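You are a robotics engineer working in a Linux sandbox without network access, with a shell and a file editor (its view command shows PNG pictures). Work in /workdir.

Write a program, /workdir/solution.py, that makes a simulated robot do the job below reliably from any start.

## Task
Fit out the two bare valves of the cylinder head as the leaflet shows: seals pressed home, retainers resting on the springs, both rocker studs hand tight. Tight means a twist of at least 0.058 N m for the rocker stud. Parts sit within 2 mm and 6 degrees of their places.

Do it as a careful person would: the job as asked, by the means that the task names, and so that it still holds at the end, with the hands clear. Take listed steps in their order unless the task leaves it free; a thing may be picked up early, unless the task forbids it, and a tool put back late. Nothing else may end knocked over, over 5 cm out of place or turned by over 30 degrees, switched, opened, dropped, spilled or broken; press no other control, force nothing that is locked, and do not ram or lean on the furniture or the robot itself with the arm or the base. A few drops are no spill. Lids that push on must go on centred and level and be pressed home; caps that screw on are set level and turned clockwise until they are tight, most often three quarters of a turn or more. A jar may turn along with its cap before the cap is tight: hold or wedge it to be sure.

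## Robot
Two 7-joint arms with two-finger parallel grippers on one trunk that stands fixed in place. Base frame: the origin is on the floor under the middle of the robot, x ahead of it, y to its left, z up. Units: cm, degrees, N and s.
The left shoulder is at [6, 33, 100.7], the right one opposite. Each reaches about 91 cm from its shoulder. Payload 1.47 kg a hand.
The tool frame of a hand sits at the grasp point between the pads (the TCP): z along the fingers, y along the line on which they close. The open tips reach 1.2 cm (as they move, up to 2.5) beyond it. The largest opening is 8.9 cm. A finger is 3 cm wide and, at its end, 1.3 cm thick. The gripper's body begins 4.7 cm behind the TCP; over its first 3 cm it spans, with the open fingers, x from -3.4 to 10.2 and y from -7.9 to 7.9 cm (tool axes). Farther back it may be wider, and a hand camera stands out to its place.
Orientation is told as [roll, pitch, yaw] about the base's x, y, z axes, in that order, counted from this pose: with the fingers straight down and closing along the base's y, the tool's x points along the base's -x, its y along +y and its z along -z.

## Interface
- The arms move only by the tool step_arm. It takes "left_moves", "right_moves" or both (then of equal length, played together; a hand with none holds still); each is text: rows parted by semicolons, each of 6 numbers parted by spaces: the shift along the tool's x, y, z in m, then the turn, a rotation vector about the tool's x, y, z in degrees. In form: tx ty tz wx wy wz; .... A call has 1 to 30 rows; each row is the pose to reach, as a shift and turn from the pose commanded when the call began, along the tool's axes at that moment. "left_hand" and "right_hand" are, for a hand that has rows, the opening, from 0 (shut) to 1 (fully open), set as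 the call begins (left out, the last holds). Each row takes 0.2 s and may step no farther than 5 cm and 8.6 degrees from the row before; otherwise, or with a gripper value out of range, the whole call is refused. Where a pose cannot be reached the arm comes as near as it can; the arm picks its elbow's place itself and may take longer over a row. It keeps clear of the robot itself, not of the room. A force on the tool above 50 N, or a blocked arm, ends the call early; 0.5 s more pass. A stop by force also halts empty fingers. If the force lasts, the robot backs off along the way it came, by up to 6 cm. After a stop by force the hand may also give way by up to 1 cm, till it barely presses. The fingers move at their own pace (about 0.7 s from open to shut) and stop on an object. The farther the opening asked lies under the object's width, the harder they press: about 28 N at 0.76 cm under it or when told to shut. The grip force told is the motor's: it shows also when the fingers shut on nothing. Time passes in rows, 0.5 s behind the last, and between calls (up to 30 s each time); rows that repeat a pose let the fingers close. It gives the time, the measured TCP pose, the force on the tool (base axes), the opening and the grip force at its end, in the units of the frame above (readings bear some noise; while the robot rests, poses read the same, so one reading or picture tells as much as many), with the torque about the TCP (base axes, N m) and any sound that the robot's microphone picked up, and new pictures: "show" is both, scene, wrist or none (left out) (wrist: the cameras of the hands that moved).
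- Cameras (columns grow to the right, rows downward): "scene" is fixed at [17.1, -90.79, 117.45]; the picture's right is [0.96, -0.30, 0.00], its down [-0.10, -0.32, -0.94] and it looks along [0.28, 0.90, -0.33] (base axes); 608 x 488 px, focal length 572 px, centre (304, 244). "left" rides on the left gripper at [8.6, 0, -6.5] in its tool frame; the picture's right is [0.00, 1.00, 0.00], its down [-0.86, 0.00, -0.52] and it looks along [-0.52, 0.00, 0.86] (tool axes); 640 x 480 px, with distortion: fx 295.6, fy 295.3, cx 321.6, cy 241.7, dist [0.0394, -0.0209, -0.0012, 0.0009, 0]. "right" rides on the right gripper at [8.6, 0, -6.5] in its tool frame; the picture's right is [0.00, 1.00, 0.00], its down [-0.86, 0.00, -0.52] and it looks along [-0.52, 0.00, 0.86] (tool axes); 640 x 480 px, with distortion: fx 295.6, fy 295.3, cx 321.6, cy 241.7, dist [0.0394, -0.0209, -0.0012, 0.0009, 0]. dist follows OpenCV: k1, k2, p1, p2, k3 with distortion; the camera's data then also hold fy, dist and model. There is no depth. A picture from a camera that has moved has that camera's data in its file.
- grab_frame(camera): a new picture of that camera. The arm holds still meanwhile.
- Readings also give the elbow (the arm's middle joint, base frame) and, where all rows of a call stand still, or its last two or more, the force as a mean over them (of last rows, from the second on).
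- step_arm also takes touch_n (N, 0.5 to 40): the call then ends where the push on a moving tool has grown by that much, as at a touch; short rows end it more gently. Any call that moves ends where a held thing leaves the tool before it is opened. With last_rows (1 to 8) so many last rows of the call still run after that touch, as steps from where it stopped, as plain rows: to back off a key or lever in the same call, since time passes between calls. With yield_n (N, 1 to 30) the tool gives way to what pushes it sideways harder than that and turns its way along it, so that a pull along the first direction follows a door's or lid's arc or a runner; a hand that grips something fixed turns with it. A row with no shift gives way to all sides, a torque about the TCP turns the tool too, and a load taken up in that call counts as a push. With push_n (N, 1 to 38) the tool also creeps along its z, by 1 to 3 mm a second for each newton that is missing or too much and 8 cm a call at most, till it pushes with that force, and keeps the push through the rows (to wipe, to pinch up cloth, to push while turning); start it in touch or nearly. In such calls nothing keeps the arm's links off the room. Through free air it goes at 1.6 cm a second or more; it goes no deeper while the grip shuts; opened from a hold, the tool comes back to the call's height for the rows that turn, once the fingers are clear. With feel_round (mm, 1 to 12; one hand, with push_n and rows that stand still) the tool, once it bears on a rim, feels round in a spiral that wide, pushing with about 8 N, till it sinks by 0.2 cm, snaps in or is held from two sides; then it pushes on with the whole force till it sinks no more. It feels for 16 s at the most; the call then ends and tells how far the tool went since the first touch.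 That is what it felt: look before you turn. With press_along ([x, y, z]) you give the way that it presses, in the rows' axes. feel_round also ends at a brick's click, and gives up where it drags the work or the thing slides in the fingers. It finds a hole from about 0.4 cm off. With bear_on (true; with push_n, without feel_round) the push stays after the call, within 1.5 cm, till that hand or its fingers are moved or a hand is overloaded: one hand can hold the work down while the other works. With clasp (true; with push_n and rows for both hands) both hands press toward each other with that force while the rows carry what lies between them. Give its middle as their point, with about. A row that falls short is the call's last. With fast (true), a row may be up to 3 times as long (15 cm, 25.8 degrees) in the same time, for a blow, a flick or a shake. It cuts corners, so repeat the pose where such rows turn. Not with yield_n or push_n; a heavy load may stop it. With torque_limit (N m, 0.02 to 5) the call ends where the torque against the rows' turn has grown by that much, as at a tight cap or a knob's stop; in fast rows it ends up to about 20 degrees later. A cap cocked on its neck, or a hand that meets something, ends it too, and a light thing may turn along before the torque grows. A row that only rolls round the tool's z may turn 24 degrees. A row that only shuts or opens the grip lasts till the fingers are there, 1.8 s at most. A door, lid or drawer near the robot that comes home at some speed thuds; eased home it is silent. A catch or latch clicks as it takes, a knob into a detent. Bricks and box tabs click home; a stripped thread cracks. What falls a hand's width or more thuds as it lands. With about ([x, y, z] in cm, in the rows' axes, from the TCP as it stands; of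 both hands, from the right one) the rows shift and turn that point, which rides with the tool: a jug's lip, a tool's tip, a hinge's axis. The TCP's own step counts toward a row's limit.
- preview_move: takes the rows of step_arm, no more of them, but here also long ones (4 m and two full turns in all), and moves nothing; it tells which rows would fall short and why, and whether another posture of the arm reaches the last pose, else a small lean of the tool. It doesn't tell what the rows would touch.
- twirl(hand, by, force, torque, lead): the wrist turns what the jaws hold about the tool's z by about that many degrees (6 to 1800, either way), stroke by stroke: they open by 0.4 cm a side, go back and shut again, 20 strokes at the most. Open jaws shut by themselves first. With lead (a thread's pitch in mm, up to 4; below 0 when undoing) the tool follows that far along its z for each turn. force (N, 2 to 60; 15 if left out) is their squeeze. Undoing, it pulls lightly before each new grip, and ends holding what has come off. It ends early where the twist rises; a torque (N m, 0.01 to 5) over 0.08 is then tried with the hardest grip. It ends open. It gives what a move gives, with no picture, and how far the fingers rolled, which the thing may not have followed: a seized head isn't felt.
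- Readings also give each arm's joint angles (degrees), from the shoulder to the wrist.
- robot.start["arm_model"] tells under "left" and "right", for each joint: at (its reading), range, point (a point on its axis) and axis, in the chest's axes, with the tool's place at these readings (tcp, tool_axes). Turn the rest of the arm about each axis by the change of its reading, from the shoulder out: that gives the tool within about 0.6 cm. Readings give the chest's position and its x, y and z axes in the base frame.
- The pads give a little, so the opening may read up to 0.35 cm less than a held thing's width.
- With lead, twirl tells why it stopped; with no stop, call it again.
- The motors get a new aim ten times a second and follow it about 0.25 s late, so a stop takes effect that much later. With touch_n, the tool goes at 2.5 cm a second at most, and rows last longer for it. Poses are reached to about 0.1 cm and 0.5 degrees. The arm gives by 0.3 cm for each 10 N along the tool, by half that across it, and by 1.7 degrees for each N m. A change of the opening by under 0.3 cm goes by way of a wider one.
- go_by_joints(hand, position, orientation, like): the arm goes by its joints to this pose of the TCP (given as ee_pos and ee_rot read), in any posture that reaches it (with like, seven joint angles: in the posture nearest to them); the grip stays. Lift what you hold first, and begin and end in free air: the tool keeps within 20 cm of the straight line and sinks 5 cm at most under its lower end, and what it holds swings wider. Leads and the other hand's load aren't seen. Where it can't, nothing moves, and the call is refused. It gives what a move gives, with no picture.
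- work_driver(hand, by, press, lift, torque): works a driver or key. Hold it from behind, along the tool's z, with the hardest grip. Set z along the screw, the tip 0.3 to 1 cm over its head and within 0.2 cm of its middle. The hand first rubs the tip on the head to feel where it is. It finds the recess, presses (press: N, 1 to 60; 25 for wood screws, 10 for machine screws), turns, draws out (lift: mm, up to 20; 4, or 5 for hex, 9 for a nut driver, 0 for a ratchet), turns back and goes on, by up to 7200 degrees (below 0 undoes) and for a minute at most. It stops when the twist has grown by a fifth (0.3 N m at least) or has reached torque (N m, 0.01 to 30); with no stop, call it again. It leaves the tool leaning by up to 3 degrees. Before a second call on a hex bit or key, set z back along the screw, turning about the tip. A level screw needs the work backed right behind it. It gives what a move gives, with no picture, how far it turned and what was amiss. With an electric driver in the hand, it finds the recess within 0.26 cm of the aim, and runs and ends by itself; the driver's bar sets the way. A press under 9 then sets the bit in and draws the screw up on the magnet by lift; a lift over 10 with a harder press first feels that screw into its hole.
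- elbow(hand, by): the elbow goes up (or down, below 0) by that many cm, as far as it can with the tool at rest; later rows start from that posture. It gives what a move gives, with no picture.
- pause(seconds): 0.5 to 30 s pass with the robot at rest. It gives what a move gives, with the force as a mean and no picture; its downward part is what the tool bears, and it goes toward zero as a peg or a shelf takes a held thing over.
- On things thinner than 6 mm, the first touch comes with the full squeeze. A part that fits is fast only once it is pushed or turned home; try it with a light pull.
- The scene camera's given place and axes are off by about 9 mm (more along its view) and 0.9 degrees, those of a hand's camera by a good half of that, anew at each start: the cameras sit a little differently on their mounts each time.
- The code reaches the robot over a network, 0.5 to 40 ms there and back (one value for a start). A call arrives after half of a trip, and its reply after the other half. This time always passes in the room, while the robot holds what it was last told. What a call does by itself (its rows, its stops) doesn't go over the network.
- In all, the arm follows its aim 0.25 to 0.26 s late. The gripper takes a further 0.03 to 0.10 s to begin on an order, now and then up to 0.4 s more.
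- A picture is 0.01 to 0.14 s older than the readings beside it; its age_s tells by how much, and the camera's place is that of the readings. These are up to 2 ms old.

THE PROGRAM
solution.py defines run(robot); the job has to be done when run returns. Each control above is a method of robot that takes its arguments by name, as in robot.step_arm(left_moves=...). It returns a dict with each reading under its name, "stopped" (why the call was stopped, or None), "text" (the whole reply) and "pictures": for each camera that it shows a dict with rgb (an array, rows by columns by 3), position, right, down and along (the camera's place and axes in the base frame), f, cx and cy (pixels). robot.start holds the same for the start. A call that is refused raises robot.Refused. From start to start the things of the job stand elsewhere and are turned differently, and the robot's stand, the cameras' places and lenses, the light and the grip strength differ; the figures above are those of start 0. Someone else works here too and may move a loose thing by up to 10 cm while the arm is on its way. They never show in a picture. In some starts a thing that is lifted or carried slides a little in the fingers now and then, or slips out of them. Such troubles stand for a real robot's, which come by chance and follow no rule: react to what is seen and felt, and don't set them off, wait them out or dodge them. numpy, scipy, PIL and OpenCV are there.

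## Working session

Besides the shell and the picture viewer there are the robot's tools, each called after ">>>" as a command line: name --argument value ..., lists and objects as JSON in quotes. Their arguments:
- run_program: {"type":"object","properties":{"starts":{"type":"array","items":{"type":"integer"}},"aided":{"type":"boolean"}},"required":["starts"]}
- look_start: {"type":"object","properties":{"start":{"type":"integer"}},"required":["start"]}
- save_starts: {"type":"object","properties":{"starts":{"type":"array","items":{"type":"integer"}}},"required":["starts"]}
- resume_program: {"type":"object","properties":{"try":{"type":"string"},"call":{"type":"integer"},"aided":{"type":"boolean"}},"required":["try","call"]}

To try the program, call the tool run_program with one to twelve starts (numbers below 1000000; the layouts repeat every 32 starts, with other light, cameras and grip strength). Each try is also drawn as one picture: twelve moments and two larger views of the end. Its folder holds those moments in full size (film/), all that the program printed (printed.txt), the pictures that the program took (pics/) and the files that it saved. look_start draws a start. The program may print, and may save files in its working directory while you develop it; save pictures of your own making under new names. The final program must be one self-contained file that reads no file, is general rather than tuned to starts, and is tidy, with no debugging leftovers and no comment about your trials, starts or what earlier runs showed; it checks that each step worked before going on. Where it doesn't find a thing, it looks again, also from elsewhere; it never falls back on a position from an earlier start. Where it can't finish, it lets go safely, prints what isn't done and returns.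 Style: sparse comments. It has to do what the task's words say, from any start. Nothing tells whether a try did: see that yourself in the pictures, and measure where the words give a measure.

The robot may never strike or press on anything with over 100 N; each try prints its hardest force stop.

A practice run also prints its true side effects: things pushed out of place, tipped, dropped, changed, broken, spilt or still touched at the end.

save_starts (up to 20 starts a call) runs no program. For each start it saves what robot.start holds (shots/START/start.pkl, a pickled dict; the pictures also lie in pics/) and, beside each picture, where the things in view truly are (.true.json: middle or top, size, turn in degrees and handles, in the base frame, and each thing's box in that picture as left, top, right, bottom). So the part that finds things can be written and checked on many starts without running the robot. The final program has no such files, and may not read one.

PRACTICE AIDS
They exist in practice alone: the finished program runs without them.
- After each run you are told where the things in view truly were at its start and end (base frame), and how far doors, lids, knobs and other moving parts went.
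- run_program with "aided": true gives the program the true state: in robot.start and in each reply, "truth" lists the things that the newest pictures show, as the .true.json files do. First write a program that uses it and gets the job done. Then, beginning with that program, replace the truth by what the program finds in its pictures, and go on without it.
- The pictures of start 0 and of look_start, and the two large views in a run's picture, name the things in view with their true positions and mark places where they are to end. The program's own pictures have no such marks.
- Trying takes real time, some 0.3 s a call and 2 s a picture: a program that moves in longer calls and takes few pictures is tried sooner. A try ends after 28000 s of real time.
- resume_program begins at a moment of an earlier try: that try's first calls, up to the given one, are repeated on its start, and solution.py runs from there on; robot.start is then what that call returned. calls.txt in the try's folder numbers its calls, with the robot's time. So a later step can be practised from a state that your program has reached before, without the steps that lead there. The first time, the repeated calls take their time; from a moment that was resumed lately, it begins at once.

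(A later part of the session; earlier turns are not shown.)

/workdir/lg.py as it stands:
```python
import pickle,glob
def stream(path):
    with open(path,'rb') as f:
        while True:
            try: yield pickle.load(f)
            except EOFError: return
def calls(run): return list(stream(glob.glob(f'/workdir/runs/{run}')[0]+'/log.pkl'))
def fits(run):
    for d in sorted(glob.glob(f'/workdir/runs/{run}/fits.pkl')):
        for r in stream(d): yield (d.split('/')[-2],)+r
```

```bash
cd /workdir && cat src/b_view.py src/c_shape.py
```

```text
# ---------------------------------------------------------------- cameras

def dark_spots(rgb):
    """Centres and radii, in pixels, of the dark ellipses on an even ground."""
    grey = cv2.cvtColor(rgb, cv2.COLOR_RGB2GRAY).astype(np.float32)
    ground = cv2.morphologyEx(cv2.GaussianBlur(grey, (0, 0), 1), cv2.MORPH_CLOSE, np.ones((41, 41)))
    dark = (grey + 3 < 0.5 * (ground + 3)).astype(np.uint8)
    spots = []
    for outline in cv2.findContours(dark, cv2.RETR_LIST, cv2.CHAIN_APPROX_NONE)[0]:
        area = cv2.contourArea(outline)
        if not 8 <= len(outline) <= 160 or area < 6:
            continue
        (x, y), (w, h), slant = cv2.fitEllipse(outline)
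        if not 0.88 < area / (np.pi * w * h / 4 + 1e-9) < 1.1 or min(w, h) < 0.3 * max(w, h):
            continue
        r, x0, y0 = int(max(w, h) / 2 + 5), round(x), round(y)
        if not (r <= x0 < grey.shape[1] - r and r <= y0 < grey.shape[0] - r):
            continue
        rows, cols = np.mgrid[y0 - r:y0 + r + 1, x0 - r:x0 + r + 1]
        patch = grey[rows, cols]
        q = (cols - x + 1j * (rows - y)) * np.exp(-1j * np.radians(slant))
        core, edge, rim = ((q.real / (w / 2 + k)) ** 2 + (q.imag / (h / 2 + k)) ** 2 < 1
                           for k in (-0.2 * min(w, h), 2.2, 4))
        if not core.any():
            continue
        ring = patch[rim & ~edge]
        low, high = np.median(patch[core]), np.median(ring)
        if low >= 0.55 * high or np.percentile(ring, 5) < 0.6 * high:
            continue
        weight = np.clip((0.8 * high + 0.2 * low - patch) / (0.6 * (high - low)), 0, 1) * edge
        spots.append((np.average(cols, weights=weight), np.average(rows, weights=weight), max(w, h) / 2 + 0.5))
    return np.array(spots).reshape(-1, 3)


class View:
    """A hand camera's picture, with the places of the camera and of the tool."""

    def __init__(self, reply, side, reading):
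        picture = reply["pictures"][side]
        self.side, self.rgb, self.gap = side, np.asarray(picture["rgb"]), reply[side + "_finger_gap"]
        self.focal = np.array([picture["f"], picture.get("fy", picture["f"])])
        self.centre = np.array([picture["cx"], picture["cy"]])
        self.dist = np.array(picture.get("dist", np.zeros(5)), float)
        self.eye = np.array(picture["position"], float)
        self.axes = np.array([picture["right"], picture["down"], picture["along"]], float).T
        self.reading = self.tool = reading
        self.spots = dark_spots(self.rgb)

    def project(self, points):
        q = (points - self.eye) @ self.axes
        depth = np.maximum(q[..., 2], 0.1)
        x, y = q[..., 0] / depth, q[..., 1] / depth
        r = np.minimum(x * x + y * y, 2.2)
        k1, k2, p1, p2, _ = self.dist
        k = 1 + k1 * r + k2 * r * r
        return np.stack([x * k + 2 * p1 * x * y + p2 * (r + 2 * x * x),
                         y * k + p1 * (r + 2 * y * y) + 2 * p2 * x * y], -1) * self.focal + self.centre

    def rays(self, pixels):
        flat = ((np.reshape(pixels, (-1, 1, 2)) - self.centre) / self.focal).astype(float)
        flat = cv2.undistortPoints(flat, np.eye(3), self.dist)[:, 0]
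        return unit(np.c_[flat, np.ones(len(flat))] @ self.axes.T)

    def on_level(self, pixels, height):
        rays = self.rays(pixels)
        return self.eye + rays * ((height - self.eye[2]) / np.minimum(rays[:, 2], -1e-3))[:, None]

    def spot_size(self, points, radius):
        return radius * self.focal[0] / np.maximum((points - self.eye) @ self.axes[:, 2], 0.1)


def find_head(view):
    """Lets the dark spots vote for the head's place: (votes, x, y, z, yaw) in the base frame."""
    best = (0,)
    if len(view.spots) < 6:
        return best
    for height in np.arange(78.0, 91.0, 2.0):
        seen, holes = [], []
        for hole in HOLES:
            points = view.on_level(view.spots[:, :2], height + hole[2])
            fits = np.abs(np.log(view.spots[:, 2] / view.spot_size(points, hole[3]))) < 0.5
            seen += list(points[fits, :2])
            holes += [hole[:2]] * fits.sum()
        for yaw in np.radians(np.arange(-21, 22, 1.5)) if seen else ():
            origins = np.array(seen) - np.array(holes) @ turn(Z * yaw)[:2, :2].T
            weights = np.exp(-norm(origins[:, None] - origins) ** 2 / 0.9)
            votes = weights.sum(1)
            k = votes.argmax()
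            if votes[k] > best[0]:
                best = (votes[k], *(weights[k] @ origins / votes[k]), height, yaw)
    return best


class Calibration:
    """Kalman filter for the head's place and for how each camera sits on its hand."""

    JITTER = np.array([0.045] * 3 + [0.001] * 3)

    def __init__(self, head, views):
        self.state = np.r_[head, np.zeros(12)]
        self.spread = np.diag(np.square([1.5, 1.5, 2.5, 0.04] + ([0.5] * 3 + [0.01] * 3) * 2))
        self.mounts = {v.side: ((v.eye - v.reading[0]) @ v.reading[1], v.reading[1].T @ v.axes) for v in views}

    def to_head(self, position, axes=np.eye(3), state=None):
        state = self.state if state is None else state
        back = turn(-Z * state[3])
        return back @ (position - state[:3]), back @ axes

    def mount(self, side, state=None):
        error = (self.state if state is None else state)[4 + 6 * SIDES.index(side):][:6]
        position, axes = self.mounts[side]
        return position + error[:3], axes @ turn(error[3:])

    def felt_height(self, height):
        gain = self.spread[2] / (self.spread[2, 2] + 0.04 ** 2)
        self.state, self.spread = self.state + gain * (height - self.state[2]), self.spread - np.outer(gain, self.spread[2])

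    def pose(self, view, state):
        position, axes = self.to_head(*view.reading, state)
        position, axes = position + state[16:19], turn(state[19:]) @ axes
        offset, lens = self.mount(view.side, state)
        view.tool, view.eye, view.axes = (position, axes), position + axes @ offset, axes @ lens

    def place(self, view, learn=True):
        """Sets the view's pose by the holes that it shows, and tells how many they are."""
        def predict(state):
            self.pose(view, state)
            return view.project(HOLES[:, :3])

        prior = np.r_[self.state, np.zeros(6)]
        spread = np.diag(np.r_[np.zeros(16), self.JITTER ** 2])
        spread[:16, :16] = self.spread
        state, pairs = prior, []
        for _ in range(4 if len(view.spots) else 0):
            slopes = np.stack([predict(state + d) - predict(state - d) for d in np.eye(22) * 1e-4], -1) / 2e-4
            misses = view.spots[:, :2] - predict(state)[:, None] - (slopes @ (prior - state))[:, None]
            sizes = view.spots[:, 2] / view.spot_size(HOLES[:, :3], HOLES[:, 3])[:, None]
            pairs, change, after = self.associate(misses, np.abs(np.log(sizes)) < 0.4, slopes, spread)
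            state = prior + change
        if len(pairs) < (3 if np.trace(self.spread) > 0.5 else 2):
            state = prior
        elif learn and len(pairs) > 3:
            self.state, self.spread = state[:16], after[:16, :16]
        self.pose(view, state)
        return len(pairs)

    @staticmethod
    def associate(misses, allowed, slopes, spread):
        """The largest set of hole and spot pairs that agree, grown from each likely first pair."""
        def distances(change, spread):
            inverse = np.linalg.inv(slopes @ spread @ slopes.transpose(0, 2, 1) + 0.06 * np.eye(2))
            rest = misses - (slopes @ change)[:, None]
            return np.where(allowed, np.einsum("hsi,hij,hsj->hs", rest, inverse, rest), np.inf), rest, inverse

        best = ([], np.zeros(22), spread)
        first = distances(best[1], spread)[0]
        for seed in np.argsort(first, axis=None)[:12]:
            pairs, change, now = [], np.zeros(22), spread
            hole, spot = np.unravel_index(seed, first.shape)
            if (hole, spot) in best[0]:
                continue
            while True:
                far, rest, inverse = distances(change, now)
                if pairs:
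                    far[[h for h, _ in pairs]] = np.inf
                    hole, spot = np.unravel_index(far.argmin(), far.shape)
                if far[hole, spot] > 14:
                    break
                gain = now @ slopes[hole].T @ inverse[hole]
                change, now = change + gain @ rest[hole, spot], now - gain @ slopes[hole] @ now
                pairs.append((hole, spot))
            if len(pairs) > len(best[0]):
                best = (pairs, change, (now + now.T) / 2)
        return best


# ---------------------------------------------------------------- shapes

def outside(*excess):
    """Signed distance to a solid, from how far a point exceeds it along each of its axes."""
    worst = excess[0]
    for other in excess[1:]:
        worst = np.maximum(worst, other)
    return np.sqrt(sum(np.maximum(e, 0) ** 2 for e in excess)) + np.minimum(worst, 0)


def beyond(value, low, high):
    return np.maximum(low - value, value - high)


def nearest(values, choices):
    """For each value, the index of the nearest of the rising choices."""
    choices = np.asarray(choices)
    return np.searchsorted((choices[1:] + choices[:-1]) / 2, values)


PEGS = [-9.5, -4.9, -0.15, 4.7, 9.2, 12.6, 16.6, 21.2, 26.0]
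# Rows of upright cylinders: x, their y, radius, top.
POSTS = [(RACK_X, PEGS, [0.85, 0.85, 1, 1, 0.6, 0.6, 1.05, 1.05, 1.05], [-8.9] * 4 + [-9.2] * 2 + [-8.6] * 3),
         (RACK_X, PEGS[:2] + PEGS[6:], [0.45] * 2 + [0.6] * 3, [-8.4] * 2 + [-8.15] * 3),
         (0, FITTED, 1.6, 4.85), (STUD_X, FITTED, 0.5, 6.9),
         (0, sorted([*FITTED, *VALVES.values()]), 0.435, STEM_TOP), (0, sorted(VALVES.values()), 0.675, GUIDE_TOP)]


def room_distance(points):
    """Distance to the table, the rack, the head and what stands round them."""
    x, y, z = np.moveaxis(points.astype(np.float32), -1, 0)
    ends = np.abs(y) - 25
    down, out = 0.4 * (x + 9.4) - 0.916 * (z + 4.2), -0.916 * (x + 9.4) - 0.4 * (z + 4.2)
    basin = outside(beyond(x, -4.6, 8.4), ends + 1, -z)
    solids = [
        z - TABLE, 0.9 * (19.5 + 0.4 * np.maximum(z, 0) - x), outside(y + 44, z - 6), outside(47 - y, z + 8),
        outside(np.abs(x - RACK_X) - 2.8, beyond(y, -27.6, 29), z - RACK_TOP),
        outside(np.abs(x - RACK_X) - 1.3, np.abs(y + 23.2) - 2, z + 8.4),
        np.maximum(outside(beyond(x, -5.7, 9.4), ends, z - 1.06), -basin),
        outside(np.maximum(out, 0.868 * (z + 4.2) - 0.496 * (x + 9.4)), x + 5, ends),
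        outside(np.hypot(down - 2.5, np.abs(np.abs(y) - 11.2) - 9) - 2.2, beyond(out, -1, 0.7)),
        outside(beyond(x, -8.8, 0), np.abs(np.abs(y) - 18) - 2, z + 10.2),
        outside(beyond(x, 3.4, 5.8), np.abs(y - 5.585) - 3.7, z - BOSS_TOP),
        outside(beyond(x, 3.4, 7.9), np.abs(y - FITTED[nearest(y, FITTED)]) - 1.35, z - 3.45)]
    for row_x, row_y, radius, top in POSTS:
        k = nearest(y, row_y)
        row_y, radius, top = (np.broadcast_to(np.float32(v), len(row_y))[k] for v in (row_y, radius, top))
        solids.append(outside(np.hypot(x - row_x, y - row_y) - radius, z - top))
    return np.min(solids, 0)


def ring(radius, height, count):
    """Points round the z axis, and the steps between them."""
    a = (np.arange(count) + 0.5) * 2 * np.pi / count
    return (np.c_[radius * np.cos(a), radius * np.sin(a), np.full(count, height)],
            np.c_[-np.sin(a), np.cos(a), np.zeros(count)] * 2 * np.pi * radius / count)


def line(start, end, spacing=0.3):
    start, end = np.array(start, float), np.array(end, float)
    count = int(np.ceil(norm(end - start) / spacing))
    step = (end - start) / count
    return start + (np.arange(count) + 0.5)[:, None] * step, np.tile(step, (count, 1))


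def joined(pieces):
    return [np.concatenate(column) for column in zip(*pieces)]


class Round:
    """A part made of tubes (bore radius, outer radius, bottom, top) that stand on its origin."""

    round, anchor = True, 0 * Z

    def __init__(self, name, colour, sure, tubes, holds, drop=0.0, plain=0.0):
        self.name, self.colour, self.sure, self.tubes, self.drop = name, colour, sure, tubes, drop
        self.holds = [(height, 2 * outer, low, high) for height in holds for _, outer, low, high in tubes if low < height < high]
        self.radius, self.height = max(tube[1] for tube in tubes), tubes[-1][3]
        self.middle = Z * self.height / 2
        rims = [(tubes[0][0], 0), (tubes[-1][0], self.height)] + [(tube[1], z) for tube in tubes for z in tube[2:]]
        self.rims = joined(ring(r, z, int(12 + 16 * r)) for r, z in rims if r)
        faces, around = [], []
        for inner, outer, low, high in tubes:
            for z in line([low], [high], 0.5)[0][:, 0]:
                faces += [ring(outer, z, 14)[0]] * (high - low > 0.3)
                around.append(ring(outer + 0.3, z, 28)[0])
            faces += [ring((inner + outer) / 2, z, 14)[0] for z in (low, high)]
            around += [ring(outer - 0.2, z, 10)[0] for z in (low - 0.35, high + 0.35)]
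        self.faces, self.around = np.concatenate(faces), np.concatenate(around)
        self.plain = self.faces[:, 2] < plain

    def distance(self, points, solid=False):
        r, z = np.hypot(points[..., 0], points[..., 1]), points[..., 2]
        return np.min([outside(beyond(r, -9 if solid or not inner else inner, outer), beyond(z, low, high))
                       for inner, outer, low, high in self.tubes], 0)

    def edges(self, eye):
        pieces = [self.rims]
        for _, outer, low, high in self.tubes:
            if high - low > 0.3 and norm(eye[:2]) > 1.2 * outer:
                for side in (-1, 1):
                    a = np.arctan2(eye[1], eye[0]) + side * np.arccos(outer / norm(eye[:2]))
                    pieces.append(line(*[(outer * np.cos(a), outer * np.sin(a), z) for z in (low, high)], 0.2))
        return joined(pieces)


class Plate:
    """The guide plate; its origin lies under the middle of its two holes, its prongs point along x.

    It is held by the ends of its riser, so that the fingertips stay off what it is set on.
    """

    name, colour, round, sure = "guide plate", "black", False, 0.6
    height, radius, holds, drop = 1.2, 3.7, [(1.05, 6.52, 0.6, 1.2)], 0.0
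    middle, anchor = np.array([0.4, 0, 0.3]), np.array([1.5, 0, 0])
    PRONGS = (-3.04, -1.7, 1.7, 3.04)

    def __init__(self):
        pieces = [line((-1.1, -2.9, 0.3), (-1.1, 2.9, 0.3)), line((1.1, -3.26, 1.19), (1.1, 3.26, 1.19))]
        hole, corners = ring(0.61, 0.3, 20), ring(0.57, 0.3, 12)
        for side in (-1, 1):
            corner = (corners[0][:, 0] < 0) & (corners[0][:, 1] * side > 0)
            pieces += [(hole[0] + Y * 2.37 * side, hole[1]), line((-0.5, 3.46 * side, 0.3), (0.5, 3.46 * side, 0.3), 0.15),
                       (corners[0][corner] + [-0.53, 2.89 * side, 0], corners[1][corner])]
        for y, z in product(self.PRONGS, (0.96, 1.19)):
            pieces += [line((1.45, y + side, z), (3.28, y + side, z)) for side in (-0.22, 0.22)]
            pieces.append(line((3.28, y - 0.22, z), (3.28, y + 0.22, z), 0.15))
        pieces += [line((1.33, a + 0.22, 1.19), (1.33, b - 0.22, 1.19)) for a, b in zip(self.PRONGS, self.PRONGS[1:])]
        self.rims = joined(pieces)
        self.faces = np.concatenate([line((x, -1.5, 0.3), (x, 1.5, 0.3), 0.5)[0] for x in (-0.8, 0, 0.8)]
                                    + [line((-0.85, y, 0.3), (1, y, 0.3), 0.5)[0] for y in (-3.2, 3.2)]
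                                    + [line((1.5, y, 1.19), (3.2, y, 1.19), 0.4)[0] for y in self.PRONGS])
        self.around = np.concatenate([line((-1.5, -3, 0.3), (-1.5, 3, 0.3), 0.5)[0]]
                                     + [line((-1, y, 0.3), (1, y, 0.3), 0.5)[0] for y in (-3.9, 3.9)]
                                     + [line((2, y, 1.2), (3, y, 1.2), 0.5)[0] for y in (-2.37, -0.8, 0, 0.8, 2.37)])
        self.plain = np.zeros(len(self.faces), bool)

    def distance(self, points, solid=False):
        x, y, z = np.moveaxis(points, -1, 0)
        base = outside(outside(np.abs(x) - 0.53, np.abs(y) - 2.89) - 0.57, beyond(z, 0, 0.3))
        prongs = outside(beyond(x, 1.33, 3.28), np.abs(np.abs(np.abs(y) - 2.37) - 0.67) - 0.22, beyond(z, 0.96, 1.19))
        riser = outside(beyond(x, 1.1, 1.33), np.abs(y) - 3.26, beyond(z, 0, 1.19))
        return np.min([base if solid else np.maximum(base, 0.61 - np.hypot(x, np.abs(y) - 2.37)), prongs, riser], 0)

    def edges(self, eye):
        return self.rims


# sure: the score at which a part counts as seen; holds: the heights at which it may be gripped, the best
# first; drop: how far above its place it may be let go; plain: the height below which it lacks its colour.
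SHIM = Round("shim", "red", 0.95, [(0.72, 1.63, 0, 0.13)], [0.07], drop=0.8)
SEAT = Round("seat", "brass", 0.75, [(0.71, 1.64, 0, 0.14), (0.71, 1.01, 0.14, 0.78)], [0.6], drop=0.2)
SEAL = Round("seal", "blue", 0.45, [(0.68, 0.87, 0, 1.1), (0.43, 0.65, 1.1, 1.48)], [0.65], plain=0.3)
SPRING = Round("spring", "black", 0.5, [(1.13, 1.55, 0, 5.08)], [4.3, 3.2])
RETAINER = Round("retainer", "pale", 0.33, [(0.58, 0.92, 0, 0.47), (0.69, 1.51, 0.47, 0.95)], [0.7], drop=0.3)
STUD = Round("stud", "steel", 0.5, [(0, 0.43, 0, 1.5), (0, 0.92, 1.5, 2.28), (0, 0.43, 2.28, 5.85)], [5.0, 4.0, 2.0])
PLATE = Plate()


class Part:
    def __init__(self, shape, position, axes=np.eye(3)):
        self.shape, self.position, self.axes = shape, np.array(position, float), axes
        self.score = self.edge_score = 0.0

    @classmethod
    def around(cls, shape, middle, axes=np.eye(3)):
        return cls(shape, middle - axes @ shape.middle, axes)

    @property
    def middle(self):
        return self.place(self.shape.middle)

    @property
    def lean(self):
        return angle(self.axes[:, 2], Z)

    def place(self, points):
        return points @ self.axes.T + self.position

    def local(self, points):
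        return (points - self.position) @ self.axes

    def moved(self, position, axes):
        """Takes it from the frame of this pose into the head's."""
        return Part(self.shape, position + axes @ self.position, axes @ self.axes)

    def within(self, position, axes):
        """Takes it from the head's frame into that of this pose."""
        return Part(self.shape, (self.position - position) @ axes, axes.T @ self.axes)

    def distance(self, points):
        return self.shape.distance(self.local(points), solid=True)

    def sunk(self, others=()):
        """How deep it reaches into the room or the other parts."""
        return -clearance(self.place(self.shape.faces), others).min()


def clearance(points, parts=()):
    distance = room_distance(points)
    for part in parts:
        near = norm(points - part.middle) < 6
        distance[near] = np.minimum(distance[near], part.distance(points[near]))
    return distance
```

```bash
cd /workdir && cat src/d_see.py; cat devtail.py; cat x3.py; cat sm.sh dv.sh j8.py; cat build.py
```

```text
# ---------------------------------------------------------------- finding parts

EDGE, COLOURED, PLAIN = range(3)


def ramp(value, low, high):
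    return np.clip((value - low) / (high - low), 0, 1)


def sample(image, pixels):
    flat = pixels.astype(np.float32).reshape(-1, pixels.shape[-2], 2)
    return cv2.remap(image, flat, None, cv2.INTER_LINEAR).reshape(pixels.shape[:-1] + image.shape[2:])


def finger_points(gap, across=(-1.5, -0.75, 0, 0.75, 1.5), heights=(0, 0.5, 1, 1.5, 2.2, 3, 3.8, 4.6, 5.4, 6.2)):
    """Points on both fingers, in the tool's frame."""
    return np.array([(x * (1 - 0.05 * h * out), side * (gap / 2 + out * (0.63 + 0.45 * h)), tip_reach(gap) - h)
                     for side in (-1, 1) for x in across for h in heights for out in (0, 1)])


class Sight:
    """What a view shows of edges and of the parts' colours."""

    BLURS = (0, 1.2, 2.5)
    WOOD = np.array([(x, y, TABLE) for x in (-26, -24, -22, -11.5) for y in range(-36, 37, 3)], float)
    RACK = np.array([(x, y, RACK_TOP) for x in (-19.2, -14.8) for y in range(-19, 29, 2)], float)
    DECK = np.array([(x, y, 0) for x in (-3.6, 2.5, 7.8) for y in range(-21, 22, 3)], float)

    def __init__(self, view):
        self.view = view
        self.free = np.ones(view.rgb.shape[:2], np.float32)
        corners = view.tool[0] + finger_points(view.gap, (-1.6, 1.6), (-0.1, 3, 6.2, 8)) @ view.tool[1].T
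        for finger in np.split(view.project(corners), 2):
            cv2.fillConvexPoly(self.free, cv2.convexHull(np.int32(finger)), 0)
        self.free[:2] = self.free[-55:] = self.free[:, [0, 1, -2, -1]] = 0
        red, green, blue = cv2.split(np.log(cv2.GaussianBlur(view.rgb.astype(np.float32), (0, 0), 0.7) + 12))
        light, warmth, redness = (red + green + blue) / 3, red - blue, red - green

        slopes = [cv2.Scharr(c, -1, 1, 0) / 32 + 1j * cv2.Scharr(c, -1, 0, 1) / 32
                  for c in (light, cv2.GaussianBlur(warmth, (0, 0), 0.5) * 1.3)]
        strength = np.sqrt(sum(np.abs(s) ** 2 for s in slopes)) + 1e-6
        field = sum(s * s for s in slopes) / strength / (cv2.dilate(strength, np.ones((5, 5))) + 0.025)
        self.edges = self.levels(np.dstack([field.real, field.imag]).astype(np.float32), 0.35)

        wood, rack, deck = (view.project(p[self.shows(p + 0.1 * Z)]) for p in (self.WOOD, self.RACK, self.DECK))
        casts = [sample(warmth, p) - own for p, own in ((wood, 0.24), (rack, 0), (deck, -0.05)) if len(p)]
        warmth = cv2.GaussianBlur(warmth, (0, 0), 0.6) - (np.median(np.concatenate(casts)) if casts else 0)
        shade = (np.median(sample(light, rack)) if len(rack) > 7 else np.percentile(light, 90)) - light
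        blue, red = ramp(-warmth, 0.25, 0.55), ramp(redness, 0.3, 0.5)
        pale = ramp(-warmth, -0.17, -0.07) * (1 - blue)
        steel = pale * ramp(shade, 0.05, 0.3)
        self.colours = {name: self.levels(np.uint8(255 * image)) for name, image in dict(
            blue=blue, red=red, brass=ramp(warmth, 0.33, 0.52) * (1 - red), pale=pale, steel=steel,
            black=(steel + ramp(shade, 0.8, 1.3) * (1 - blue)) / 2).items()}

    def levels(self, image, gain=0.0):
        return [cv2.addWeighted(cv2.GaussianBlur(image, (0, 0), blur), 1 + gain * blur, image, 0, 0) if blur else image
                for blur in self.BLURS]

    def shows(self, points, parts=()):
        """Which points lie in the picture, hidden neither by a finger nor by the room or the parts."""
        view = self.view
        pixels = view.project(points)
        shown = sample(self.free, pixels) > 0.5
        in_tool = (points - view.tool[0]) @ view.tool[1]
        shown |= (np.abs(in_tool[:, 1]) < view.gap / 2 + 0.1) & (np.abs(pixels - view.centre) < view.centre - [4, 58]).all(1)
        shown &= (points - view.eye) @ view.axes[:, 2] > 3
        steps = np.array([0.4, 0.8, 1.2, 1.7, 2.3, 3, 3.7, 4.5, 5.5, 6.5, 7.5, 9, 11, 14])[:, None, None]
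        way = view.eye - points[shown]
        shown[shown] = (clearance(points[shown] + np.minimum(steps, 0.7 * norm(way)[:, None]) * unit(way), parts) > 0).all(0)
        return shown

    def model(self, part, others):
        """The part's visible edges and colour probes, with their pixels and how these follow its pose."""
        view, shape = self.view, part.shape
        eye = part.local(view.eye)

        def clear(points, steps):
            return (shape.distance(points + steps[:, None, None] * unit(eye - points)) > -0.012).all(0)

        ahead = np.r_[np.arange(0.06, 1, 0.1), np.arange(1.1, 4.6, 0.22)]
        edges, steps = shape.edges(eye)
        points = np.concatenate([edges, shape.faces, shape.around])
        kinds = np.r_[np.full(len(edges), EDGE), np.where(shape.plain, PLAIN, COLOURED), np.full(len(shape.around), PLAIN)]
        keep = clear(points, ahead)
        keep[-len(shape.around):] &= clear(shape.around, -ahead)
        whole = np.bincount(kinds[keep], minlength=3) + 1e-6
        keep[keep] = self.shows(part.place(points[keep]), others)
        share = keep[kinds == EDGE].sum() / whole[EDGE]
        if share < 0.25:
            return None
        world, kinds = part.place(points[keep]), kinds[keep]
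        pixels = view.project(world)
        moves = [*np.eye(3), *[np.cross(axis, world - part.middle) for axis in np.eye(3)]]
        slopes = np.stack([view.project(world + 0.01 * move) - pixels for move in moves]) / 0.01
        along = (view.project(part.place((edges + 0.01 * steps)[keep[:len(edges)]])) - pixels[kinds == EDGE]) @ [100, 100j]
        normals = -along ** 2 / (np.abs(along) + 1e-9)
        tones = np.where(kinds == PLAIN, -1 / whole[PLAIN], 1 / whole[COLOURED])[kinds != EDGE]
        length = np.abs(along).sum()
        return pixels, slopes, np.c_[normals.real, normals.imag], tones * length / share, length

    def rate(self, shape, model, changes, level):
        """Sums of the edges' and of the colour's support for each change of the pose."""
        pixels, slopes, normals, tones, _ = model
        pixels = pixels + np.tensordot(changes, slopes, 1)
        edges = (sample(self.edges[level], pixels[:, :len(normals)]) * normals).sum((1, 2))
        colour = sample(self.colours[shape.colour][level], pixels[:, len(normals):]) @ tones / 255 if len(tones) else 0 * edges
        return np.array([edges, colour])


def fit(part, sights, play, others=(), basis=np.eye(3), colour=0.6, stages=4):
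    """The pose near the part's that the sights support best.

    The play is how far it may shift (cm) and turn (degrees) along and about the axes of the basis.
    """
    play = np.array(play) * ([1] * 3 + [np.pi / 180] * 3)
    scale = np.kron(np.eye(2), basis.T) * play[:, None]
    random = np.random.default_rng(0)
    gone, spread = np.zeros(6), np.eye(6)
    part = Part(part.shape, part.position, part.axes)
    for stage in range(stages + 1):
        models = [(sight, model) for sight in sights if (model := sight.model(part, others))]
        if not models:
            return part
        length = sum(model[4] for _, model in models)

        def rate(changes, level):
            return sum(sight.rate(part.shape, model, changes @ scale, level) for sight, model in models) / length

        if stage == stages:
            part.edge_score, tone = rate(np.zeros((1, 6)), 0)[:, 0]
            part.score = part.edge_score + colour * tone
            return part
        mean = np.zeros(6)
        for _ in range(3):
            tries = mean + random.standard_normal((160, 6)) @ np.linalg.cholesky(spread + 1e-5 * np.eye(6)).T
            blur = np.mean([np.tensordot((tries[:20] - mean) @ scale, m[1][:, ::5], 1).std() for _, m in models])
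            edges, colours = rate(tries, 0 if stage == stages - 1 else np.searchsorted([1.2, 3], blur))
            best = tries[np.argsort(0.008 * ((tries + gone) ** 2).sum(1) - edges - colour * colours)[:16]]
            spread = 0.25 * spread + 0.75 * (best - mean).T @ (best - mean) / 16
            mean = best.mean(0)
        gone, change = gone + mean, mean @ scale
        part = Part.around(part.shape, part.middle + change[:3], turn(change[3:]) @ part.axes)


def ground(x, y):
    """The height of the table, the rack or the deck."""
    return np.select([(np.abs(x - RACK_X) < 2.8) & (beyond(y, -27.6, 29) < 0), (x > -4.6) & (np.abs(y) < 24)],
                     [RACK_TOP, 0], TABLE)


def resting(shape, x, y, lean=0, heading=0):
    """A part on the ground there, leaning so much toward the heading."""
    lean += 6 * (shape is STUD and lean == 90)
    part = Part.around(shape, np.array([x, y, 0.0]), about(Z, heading) @ about(Y, lean))
    part.position[2] += ground(x, y) - part.place(shape.rims[0])[:, 2].min() + 0.3 * (shape is PLATE)
    return part


def guesses(shape, x, y):
    """Ways in which a part may rest there, each with its play: the plain ones, and those that need a prop."""
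    def ways(leans, step, play, lift=0):
        parts = [resting(shape, x, y, lean, heading) for lean in leans for heading in range(0, 360, step)]
        return [(Part(shape, part.position + lift * Z, part.axes), play) for part in parts]

    if shape is PLATE:
        return ways([0], 30, (0.8, 0.8, 0.2, 2, 2, 14), 1.2 * (ground(x, y) == RACK_TOP)), []
    if shape.height < 1:
        return ([way for lift in (0, 0.85) for way in ways([0], 360, (0.35, 0.35, 0.2, 1, 1, 0), lift)],
                ways([20], 60, (0.35, 0.35, 0.25, 10, 10, 0)))
    standing = ways([0, 180] if shape is SEAL else [0], 360, (0.4, 0.4, 0.05, 1, 1, 0))
    if shape is SEAL:
        return standing + ways([90], 45, (0.3, 0.3, 0.05, 1, 1, 22)), ways([60], 45, (0.3, 0.3, 0.15, 15, 15, 22))
    lying = ways([90], 30, (0.7, 0.7, 0.05, 1, 1, 14))
    return standing + lying[:6 if shape is SPRING else 12], []


def best_pose(shape, x, y, sights, others):
    """The part of this shape that the sights show best near the place."""
    spots = np.r_[ring(1, 0.8, 6)[0], ring(0.7, 1.7, 6)[0]] + [x, y, ground(x, y)]
    sights = [sight for sight in sights if sight.shows(spots).mean() > 0.3]
    sights = sorted(sights, key=lambda sight: norm(sight.view.eye - [x, y, TABLE]))[:5]
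    fits = []
    for ways, doubt in zip(guesses(shape, x, y), (0, 0.03)):
        tries = [(fit(guess, sights[:3], play, others, stages=1), play) for guess, play in ways]
        for part, play in sorted(tries, key=lambda tried: -tried[0].score)[:3]:
            fits.append(fit(part, sights, np.multiply(play, 0.6), others))
            fits[-1].score -= doubt + max(0, fits[-1].sunk(others) - 0.25)
    return max(fits, key=lambda part: part.score)


class Search:
    """Looks for parts in several sights at once, either on the table and the rack or on the head's deck."""

    def __init__(self, sights, deck=False):
        self.sights = sights
        self.x, self.y = np.meshgrid(np.arange(*(-5, 9) if deck else (-28, 3), 0.25), np.arange(-44, 47, 0.25), indexing="ij")
        floor = ground(self.x, self.y)
        roomy = (floor == RACK_TOP) | (room_distance(np.dstack([self.x, self.y, floor + 0.6])) > 0.3)
        self.zone = roomy & ((floor == 0) == deck)
        self.layers = [self.layer(height) for height in (0.9, 1.6)]

    def layer(self, height):
        """Maps of the colours and of the edges at a height over the ground, as a mean of the sights."""
        points = np.dstack([self.x, self.y, ground(self.x, self.y) + height])
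        coarse = points[::4, ::4] + [0.4, 0.4, 0]
        maps, total = {}, 0.1
        for sight in self.sights:
            shown = sight.shows(coarse.reshape(-1, 3)).reshape(coarse.shape[:2]).repeat(4, 0).repeat(4, 1)
            share, pixels = shown * self.zone * (20 / norm(points - sight.view.eye)) ** 2, sight.view.project(points)
            heading = unit(sight.view.project(points + 0.1 * X) - pixels) @ [1, 1j]
            seen = {name: sample(levels[0], pixels) / 255 for name, levels in sight.colours.items()}
            seen["edges"] = sample(sight.edges[1], pixels) @ [1, -1j] * heading ** 2
            maps = {name: maps.get(name, 0) + share * values for name, values in seen.items()}
            total = total + share
        return {name: values / total * (total > 0.15) for name, values in maps.items()}

    def peaks(self, shape, taken, count):
        """Likely places: more of the part's colour lies there than round them, or a disc's rim."""
        votes, size = 0, 4 * min(shape.radius, 3)
        offsets = np.arange(-9, 10)[:, None] + 1j * np.arange(-9, 10) + 1e-6
        rim = np.exp(-(np.abs(offsets) - size) ** 2) * (np.abs(offsets) / offsets) ** 2
        for maps in self.layers:
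            colour = maps[shape.colour]
            level = cv2.GaussianBlur(colour, (0, 0), 0.55 * size) - 0.9 * cv2.GaussianBlur(colour, (0, 0), 1.5 * size)
            if shape.height < 1:
                level += 2 * (cv2.filter2D(maps["edges"].real, -1, rim.real)
                              - cv2.filter2D(maps["edges"].imag, -1, rim.imag)) / np.abs(rim).sum()
            votes = np.maximum(votes, level * self.zone)
        for part in taken:
            points = np.dstack([self.x, self.y, np.full_like(self.x, part.middle[2])])
            votes[(part.distance(points) < 0.5 * shape.radius) | (norm(points - part.middle) < 1.2)] = 0
        for _ in range(count):
            k = np.unravel_index(votes.argmax(), votes.shape)
            if votes[k] < 0.05:
                return
            yield self.x[k], self.y[k]
            votes[np.hypot(self.x - self.x[k], self.y - self.y[k]) < 1 + shape.radius] = 0

    def find(self, shape, count, taken):
        """Up to so many parts of the shape, apart from those already taken."""
        found = []
        for x, y in self.peaks(shape, taken, count + 5):
            if sum(part.score > 1.3 * shape.sure for part in found) >= count:
                break
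            if all(norm(part.middle[:2] - [x, y]) > shape.radius + 1 for part in found if part.score > shape.sure):
                found.append(best_pose(shape, x, y, self.sights, taken))
        found = sorted((part for part in found if part.score > shape.sure), key=lambda part: -part.score)
        return [part for k, part in enumerate(found)
                if all(norm(part.middle - other.middle) > 1.5 * shape.radius for other in found[:k])][:count]



import pickle,time,traceback
cv2.setNumThreads(1)
class Logged:
    def __init__(s,robot):
        s._r=robot;s.start=robot.start;s.Refused=robot.Refused;s.n=0;s.last=robot.start;s.f=open('log.pkl','wb');s.truth={}
    def __getattr__(s,name):
        f=getattr(s._r,name)
        def call(**kw):
            s.n+=1
            o=f(**kw)
            if 't' in o: s.last=o
            pickle.dump((s.n,name,kw,{k:v for k,v in o.items() if k!='pictures'}),s.f);s.f.flush()
            return o
        return call
DEV={}
def log(*a):
    r=DEV['robot']
    if DEV.get('prev')==(r.n,str(a)): return
    DEV['prev']=r.n,str(a)
    with open('dev.txt','a') as f: print('%3d %4.0f'%(r.n,r.last['t']),*a,file=f)
_print=print
def print(*a,**k):
    _print(*a,**k)
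    if not k: log('!!',*a)
def flat(p): return p.shape.name,p.position,p.axes
def truth_near(p,goal=None):
    T=DEV['robot'].last.get('truth') or [];cal=DEV['job'].calibration
    c=p.middle if p.shape.round else p.place(np.array([1.1,0,.6]))
    T=[t for t in T if t['name'].endswith(p.shape.name)]
    if not T: return None
    t=min(T,key=lambda t:norm(cal.to_head(np.array(t['centre']))[0]-c))
    o=DEV.get('origin',cal.state[:3])
    if goal: return 'T %s l%d'%(np.round(np.array(t['centre'])-o-(c-p.position)-goal.position,2),t['tilt'])
    return np.array(t['centre'])-o,t['tilt'],t['yaw'],c
def record(tag,view,prior,others,seen):
    t=truth_near(seen)
    log(tag,seen.shape.name,'h%d s%.2f'%(view.holes,seen.score),'d',np.round(seen.middle-prior.middle,2),'at',np.round(seen.position,2),'l%.1f'%seen.lean,*(['ERR',np.round(t[3]-t[0],2),'l%d'%t[1]] if t else []))
    with open('fits.pkl','ab') as f: pickle.dump((DEV['robot'].n,tag,view.__dict__,flat(prior),[flat(o) for o in others],flat(seen),t),f)
def describe(c):
    g=c.grip;tip=g.position+g.axes[:,2]*tip_reach(g.width)
    a=g.pose(c.part,c.pick.spin);b=g.pose(c.target.part,c.place.spin)
    return '== %s %s %s b%d e%.1f/%.1f c%.1f(%.1f,%.1f,%.1f) t%d gap%.1f way%d %s'%(c.part.shape.name,np.round(c.part.middle,1),c.arm.side,g.tilt,tip[2],tip[0],c.cost,g.cost,c.pick.cost,c.place.cost,angle(a[1][:,2],-Z),c.pick.gap-g.width,len(c.pick.empty),'' if c.target.final else 'REST %s'%np.round(c.target.part.middle))
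def record_survey(views,job):
    with open('surveys.pkl','ab') as f: pickle.dump((DEV['robot'].n,[v.__dict__ for v in views],[flat(p) for p in job.loose],[flat(p) for p in job.fitted.values()],job.calibration.__dict__),f)
def checkpoint(job):
    with open('states.pkl','ab') as f: pickle.dump((DEV['robot'].n,job.calibration.__dict__,[flat(p) for p in job.loose],{GOALS.index(g):flat(p) for g,p in job.fitted.items()},[STEPS.index(s) for s in job.done],job.active and job.active.side,job.surveys,DEV['robot'].start['arm_model'],DEV.get('origin')),f)
def restore(robot,run,n):
    import glob
    S={s.name:s for s in(SHIM,PLATE,SEAT,STUD,SEAL,SPRING,RETAINER)}
    with open(glob.glob('/workdir/runs/'+run+'/states.pkl')[0],'rb') as f:
        while (st:=pickle.load(f))[0]!=n: pass
    robot.start['arm_model']=st[7];job=Job(robot);job.calibration.__dict__.update(st[1])
    if st[8] is not None: DEV['origin']=st[8]
    job.loose=[Part(S[a],b,c) for a,b,c in st[2]];job.fitted={GOALS[k]:Part(S[a],b,c) for k,(a,b,c) in st[3].items()};job.done={STEPS[k] for k in st[4]};job.surveys=st[6]
    for a in job.arms:
        a.note(a.reply)
        if a.side==st[5]: job.active=a
    return job
_run=run;_init=Job.__init__
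def init(self,robot): _init(self,robot);DEV['job']=self
Job.__init__=init
def run(robot):
    DEV['robot']=r=Logged(robot);t0=time.time()
    for t in robot.start.get('truth') or []:
        if 'shim' in t['name'] and robot.start['t']==0: DEV['origin']=np.array([t['centre'][0]+17,t['centre'][1]-26,84.2])
    try: (DEV.get('main') or _run)(r)
    except Exception: print(traceback.format_exc())
    log('end real %.0f cpu %.0f'%(time.time()-t0,time.process_time()))

DEV['skip']=7.5
STEPS[:]=[s for s in STEPS if s[0]=='fit']
#!/bin/bash
# short summary of runs
./dv.sh "$1" | grep -E "^####|!!|SLID|SKIP|unwind|REST|end real|Error${2:+|$2}" | cut -c1-150
#!/bin/bash
# dv.sh run [grep -v pattern]
for d in /workdir/runs/$1; do echo "#### $d"; sed -e 's/as was asked; the commanded pose now lies on/T/; s/ank and bears again, or is held from two side/SANK/; s/\[ */[/g; s/  */ /g; s/ \]/]/g; s/\b0\././g' $d/dev.txt | grep -v -E "${2:-ZZZZ}" | cut -c1-170; done
import sys
from lg import *
import numpy as np
for spec in sys.argv[1:]:
    r,a,b=spec.split(':')
    print(r)
    for n,name,kw,o in calls(r):
        if int(a)<=n<=int(b):
            side='left' if 'left_moves' in kw or kw.get('hand')=='left' else 'right'
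            rows=kw.get(side+'_moves','').split(';')
            f=lambda v,k=1:' '.join(('%.'+str(k)+'f')%x for x in v)
            if name=='preview_move': print(n,'preview',o['text'][:140]); continue
            last=np.array(rows[-1].split(),float)*[100,100,100,1,1,1] if rows[0] else []
            print(n,side[0],len(rows),'>',f(last),{k:v for k,v in kw.items() if 'moves' not in k and k not in('show','press_along')} or '','|',f(o[side+'_ee_pos'],2),'|',f(o[side+'_ee_rot'],0),'| j',f(o[side+'_joint angles'],0),'| F',f(o[side+'_force']),'g',o[side+'_finger_gap'],str(o.get('stopped') or '')[11:75],o.get('heard') or '')
import glob,sys
def source(upto='z',dev=True):
    s=''.join(open(f).read() for f in sorted(glob.glob('/workdir/src/*.py')) if f.split('/')[-1][0]<=upto).rstrip()+'\n'
    if not dev: s=''.join(l for l in s.splitlines(True) if '#DEV' not in l)
    return s
def load(upto='z'):
    open('/workdir/main.py','w').write(source(upto)+'\ndef log(*a): print(*a)\ndef record(*a): pass\n')
    import main
    return main
if __name__=='__main__':
    if sys.argv[1:2]==['final']: open('/workdir/solution.py','w').write(source(dev=False))
    else:
        extra=''.join(open(f).read() for f in sys.argv[1:])
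        open('/workdir/solution.py','w').write("import os\nos.environ['OMP_NUM_THREADS']=os.environ['OPENBLAS_NUM_THREADS']='1'\n"+source()+open('/workdir/devtail.py').read()+extra)
```

```bash
cd /workdir && sed -n 98,210p src/g_job.py
```

```text
        for arm in self.arms:
            arm.calibration = calibration
            arm.note(arm.reply)

    def survey(self):
        """Looks over the bench with both hands and finds the loose parts; each survey looks from new places."""
        offset = np.array([(0, 0, 0), (-2, 4, -2), (2, -5, 1), (0, 2, 3)][self.surveys % 4])
        self.surveys += 1
        views = []
        for arm in sorted(self.arms, key=lambda arm: (arm is self.active) == (self.surveys == 1)):
            s = arm.sign
            poses = [arm.eye_at(offset + (x, y * s, z), yaw * s, tilt) for x, y, z, yaw, tilt in [
                (-20, -6, 15, 90, 12), (-20, 15, 15, 90, 12), (-6, 9, 21, 130, 35), (-6, 5, 21, 230, 35),
                (-23, 12, 15, -90, 12), (-23, 33, 15, -90, 12)]]
            for pose in poses[::-1] if arm.twist(*arm.pose) * s > 0 else poses:
                try:
                    views.append(self.travel(arm, pose, gap=8.9, look=True))
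                except Trouble as trouble:
                    print(trouble)
        for view in views:
            self.calibration.place(view, learn=False)
        sights = [Sight(view) for view in views]
        self.loose, self.fresh = [], True
        for deck in (False, True):
            wanted = [shape for shape in (SHIM, SEAL, SEAT, PLATE, SPRING, STUD, RETAINER) if self.missing(shape)]
            search = wanted and Search(sights, deck)
            for shape in wanted:
                found = search.find(shape, self.missing(shape), self.others())
                self.loose += [part for part in found if part.score > (1 + 0.2 * deck) * shape.sure]
        log('survey', [v.holes for v in views], np.round(self.calibration.state[:3], 2), ' '.join('%s%.2f' % (p.shape.name[-4:], p.score) for p in self.loose))  #DEV
        record_survey(views, self)  #DEV

    def missing(self, shape):
        return sum(goal.shape is shape for goal in GOALS) - sum(part.shape is shape for part in self.others())

    def feel_height(self):
        """Touches the table at a free spot, as the pictures leave its height a millimetre unsure."""
        arm, spot = self.active, Planner(self.arms, self.loose, self.active).rests(SHIM)[0].part.position
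        self.travel(arm, (spot + 9 * Z, hand_axes(arm.outward(spot, DOWN) + 90 * arm.sign, 0)), gap=0)
        arm.go((spot + (tip_reach(0) + 0.8) * Z, arm.axes), touch_n=2)
        arm.shift(-1.5 * Z, touch_n=2, pace=0.1)
        log('felt', bool(arm.stopped), round(arm.reading[0][2] - tip_reach(0) - TABLE, 2), round(self.calibration.state[2], 2))  #DEV
        if arm.stopped and abs(arm.position[2] - tip_reach(0) - TABLE) < 0.6:
            self.calibration.felt_height(arm.reading[0][2] - tip_reach(0) - TABLE)
        arm.shift(7 * Z)

    def sharpen(self, part, view):
        """The loose part as a close view shows it; the parts round it must be where they were, too."""
        sight, others, shape = Sight(view), self.others(part), part.shape
        for other in self.loose if not self.fresh else ():
            if other is not part and sight.shows(other.place(other.shape.faces) + 0.3 * Z, self.others(other)).mean() > 0.9:
                if fit(other, [sight], (0.2, 0.2, 0.05, 1, 1, 1), self.others(other), stages=2).score < 0.35 * other.shape.sure:
                    raise Lost(f"a {other.shape.name} is not where it was")
        if not sight.model(part, others):
            return part
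        tilt = 5 if shape.height < 1 else 3 if 3 < part.lean < 177 else 0.3
        spin = 3 if shape is PLATE or 45 < part.lean < 135 else 0
        seen = likeliest(fit(part, [sight], (play, play, 0.03, tilt, tilt, spin), others) for play in (0.15, 0.45))
        record('pick', view, part, others, seen)  #DEV
        if not plain_to_see(seen):
            raise Lost(f"the {shape.name} is not where it was")
        return seen

    def look_at_load(self, arm, pose, doubt=False):
        """Moves to the pose and sees how the part sits in the fingers: as it was taken, or after a slide."""
        view = arm.go(pose, look=True)
        sights, others, load = [Sight(view)], self.others(), arm.taken.moved(*arm.pose)
        shape = load.shape
        seen = fit(load, sights, (0.12, 0.04, 0.05, 0.4, 2 if shape.height < 1 else 0.6, 0.3), others, arm.axes)
        play = (0.12, 0.05, 0.2, 0.4, 0.6, 0) if shape is STUD and not doubt else (0.25, 0.05, 0.2, 1, 5, 1)
        slid = likeliest(fit(Part(shape, load.position - drop * Z, load.axes), sights, play, others, arm.axes)
                         for drop in (0, 0.45, 0.9))
        record('held', view, load, others, seen)  #DEV
        if slid.score > seen.score + (0.02 if doubt else 0.06):
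            log('SLID %.2f' % slid.score, np.round(slid.middle - load.middle, 2), round(slid.lean))  #DEV
            seen = slid
        arm.held = seen.within(*arm.pose)

    def inspect(self, goal, view):
        """The part at this place as the view shows it, and whether it sits right."""
        shape, sights = goal.shape, [Sight(view)]
        others = [part for part in self.others() if part.shape is not shape or misplacement(part, goal) > 1]
        if shape is PLATE:
            seen = likeliest(fit(goal, sights, (play, play, 0.02, 0.5, 0.5, 10 * play), others) for play in (0.15, 0.45))
        else:
            seen = fit(goal, sights, (0.05, 0.05, 0.1, 1.5, 1.5, 0), others)
        if shape not in (PLATE, STUD):
            high = likeliest(fit(Part(shape, goal.position + lift * Z), sights, (0.1, 0.1, 0.2, 6, 6, 0), others)
                             for lift in np.arange(0.35, ENTRY[shape][0] - goal.position[2] + 0.4, 0.6))
            seen = high if high.score > seen.score + 0.06 else seen
        record('placed', view, goal, others, seen)  #DEV
        if not plain_to_see(seen):
            raise Lost(f"the {label(goal)} is not in its place")
        slack = 0.27 if shape is PLATE else 0.2
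        return seen, misplacement(seen, goal) < slack and seen.position[2] < goal.position[2] + 0.25 and seen.lean < 6

    # ------------------------------------------------------------ handling

    def plan(self, goal):
        """The next part to take, and its carry: toward the goal, or out of the way of the part that is wanted."""
        shape = goal.shape
        parts = sorted((part for part in self.loose if part.shape is shape),
                       key=lambda part: (norm(part.position[:2] - goal.position[:2]) > 1, part.lean > 35))
        if not parts:
            raise Lost(f"no {shape.name} is in sight")
        jobs = [(part, [Target(goal, shape.drop, 0, True)]) for part in parts]
        near = sorted(self.loose, key=lambda other: norm(other.middle - parts[0].middle))
        jobs += [(other, []) for other in near[1:] if norm(other.middle - parts[0].middle) < 7]
        for part, targets in jobs:
            planner = Planner(self.arms, self.others(part), self.active)
            for _ in range(8):
                carry = planner.route(part, targets)
                if not carry:
```

```bash
cd /workdir && python3 j8.py 022_start100:66:76 022_start116:22:36 | cut -c1-260
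```

```text
022_start100
66 preview every row is in reach
67 r 21 > -57.7 -21.0 17.4 -10.3 11.1 -164.3 {'right_hand': 0.37303370786516854} | 45.93 -5.90 87.18 | 8 -6 -93 | j 152 -21 -110 123 -38 54 -23 | F 0.8 -0.2 0.4 g 3.36  
68 r 5 > 11.9 0.7 2.2 -1.4 -1.5 -31.4 {'right_hand': 0.37303370786516854} | 47.40 5.58 83.96 | 5 -11 -61 | j 175 -48 -114 101 -61 71 -36 | F -0.2 0.0 -0.2 g 3.36  
69 r 2 > 0.8 -0.2 4.9 4.1 2.9 0.0 {'touch_n': 3} | 47.77 5.43 79.20 | 1 -8 -62 | j 175 -58 -113 98 -65 72 -36 | F -1.1 -0.3 0.1 g 3.36  
70 r 5 > 0.2 -0.0 1.3 0.2 0.2 -0.3 {'touch_n': 3} | 47.84 5.65 77.65 | 1 -8 -61 | j 176 -60 -113 98 -67 72 -36 | F 0.0 0.3 0.6 g 3.36  
71 r 1 > 0.0 0.0 0.0 0.0 0.0 0.0 {'right_hand': 0.0} | 47.96 5.67 77.78 | 1 -8 -61 | j 176 -60 -113 97 -67 72 -36 | F 1.8 0.2 1.2 g 2.07  
72 r 4 > -0.8 -0.1 -6.0 -0.5 0.1 0.2  | 47.67 5.55 83.74 | 1 -8 -61 | j 173 -56 -108 98 -62 77 -38 | F 0.3 0.1 0.0 g 2.07  
73 r 9 > -16.2 11.9 -9.6 5.7 6.8 58.8  | 63.71 -1.08 94.97 | 0 0 -116 | j 175 -68 -92 57 -71 100 -10 | F -0.2 -0.1 -1.1 g 2.07  
74 r 1 > 0.0 0.0 -1.2 -0.0 -0.0 0.0 {'touch_n': 8} | 63.76 -1.34 95.23 | 0 -0 -116 | j 176 -68 -92 57 -71 100 -10 | F 0.2 -0.5 -0.3 g 2.07  
75 r 7 > -13.3 -18.9 15.4 0.7 0.0 3.7  | 40.88 -4.96 79.83 | -1 0 -120 | j 142 -72 -91 126 -76 78 27 | F 0.4 -0.3 -0.7 g 2.07  
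76 r 2 > 0.0 0.1 2.1 -0.1 -0.2 -0.1  | 41.04 -5.08 77.65 | -0 -0 -120 | j 143 -73 -94 127 -78 76 27 | F -0.7 -0.2 -0.6 g 2.07  
022_start116
22 l 14 > -41.9 -29.4 21.2 -4.2 3.7 86.6 {'left_hand': 0.5123595505617977} | 48.57 16.97 83.08 | 0 5 -130 | j 130 -28 -105 130 -44 49 104 | F -0.1 1.3 0.4 g 4.53  
23 l 1 > -0.6 0.1 4.2 0.1 -1.9 0.2 {'touch_n': 3} | 48.61 16.82 78.90 | 0 3 -130 | j 137 -34 -114 129 -50 46 107 | F 0.1 0.2 0.5 g 4.53  
24 l 5 > 0.0 -0.2 1.2 0.0 0.1 -0.3 {'touch_n': 3} | 48.32 17.11 77.84 | 0 3 -130 | j 138 -34 -116 130 -52 45 108 | F 0.0 -1.0 -0.5 g 4.53  
25 l 2 > -0.0 0.2 0.2 -0.1 -0.1 0.3 {'touch_n': 3} | 48.47 16.89 77.63 | 0 3 -130 | j 139 -35 -117 129 -52 45 109 | F 0.2 -0.6 -0.8 g 4.53  
26 l 1 > 0.0 0.0 0.0 0.0 0.0 0.0 {'left_hand': 0.0} | 48.47 16.89 77.63 | 0 3 -130 | j 139 -35 -117 129 -52 45 109 | F -1.2 -0.8 -0.6 g 3.25  
27 l 3 > 0.3 0.0 -6.0 -0.1 -0.1 0.2  | 48.26 16.84 83.62 | 0 3 -130 | j 129 -29 -104 129 -42 51 102 | F 0.3 0.8 0.8 g 3.25  
28 l 8 > -2.3 24.5 -11.5 -1.4 2.9 19.8  | 63.75 0.28 94.94 | 0 6 -148 | j 176 -68 -92 61 -76 98 88 | F 0.0 0.0 -0.2 g 3.25  
29 l 1 > 0.1 0.0 -1.4 -0.0 0.0 -0.0 {'touch_n': 8} | 63.92 0.55 95.51 | 0 6 -148 | j 176 -66 -94 61 -73 98 88 | F 0.2 0.3 1.2 g 3.25  
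30 l 5 > -2.3 -0.1 22.3 -0.0 0.0 0.0 {'touch_n': 3} | 63.82 0.43 91.72 | 1 6 -148 | j 173 -68 -95 66 -74 93 90 | F -0.5 0.1 1.4 g 3.25 row 1 (left hand): the force on the tool changed by as much as w 
31 l 5 > -1.8 -0.3 18.7 0.5 0.1 0.0 {'touch_n': 3} | 63.85 0.42 91.73 | 1 6 -148 | j 173 -68 -95 66 -74 93 90 | F -0.3 0.3 0.2 g 3.25 row 1 (left hand): the force on the tool changed by as much as w 
32 l 1 > 0.0 0.0 0.0 0.0 0.0 0.0 {'left_hand': 0.47752808988764045} | 63.99 0.47 91.85 | 1 6 -148 | j 173 -68 -95 66 -74 93 90 | F 0.5 0.0 0.7 g 4.25  
33 l 2 > 0.6 0.1 -6.0 -0.0 0.0 -0.0  | 64.12 0.67 95.85 | 1 6 -148 | j 175 -66 -94 61 -72 97 88 | F -0.4 -0.6 0.5 g 4.25  
34 l 1 > 0.0 0.0 0.0 0.0 0.0 0.0 {'left_hand': 0.5337078651685393} | 64.11 0.68 95.88 | 1 6 -148 | j 175 -66 -94 61 -72 97 88 | F 0.3 0.0 1.1 g 4.71  
35 l 1 > 0.0 0.0 -0.4 -0.0 0.0 0.0 {'touch_n': 8} | 63.98 0.74 96.19 | 1 6 -148 | j 175 -67 -92 60 -75 99 88 | F 0.8 -0.9 0.0 g 4.71  
36 l 16 > 13.9 -69.9 -8.0 4.5 -4.4 -77.6  | 37.73 66.49 105.01 | -0 -0 -70 | j 70 -74 -58 101 -65 116 111 | F 0.6 0.4 1.4 g 4.71  
```

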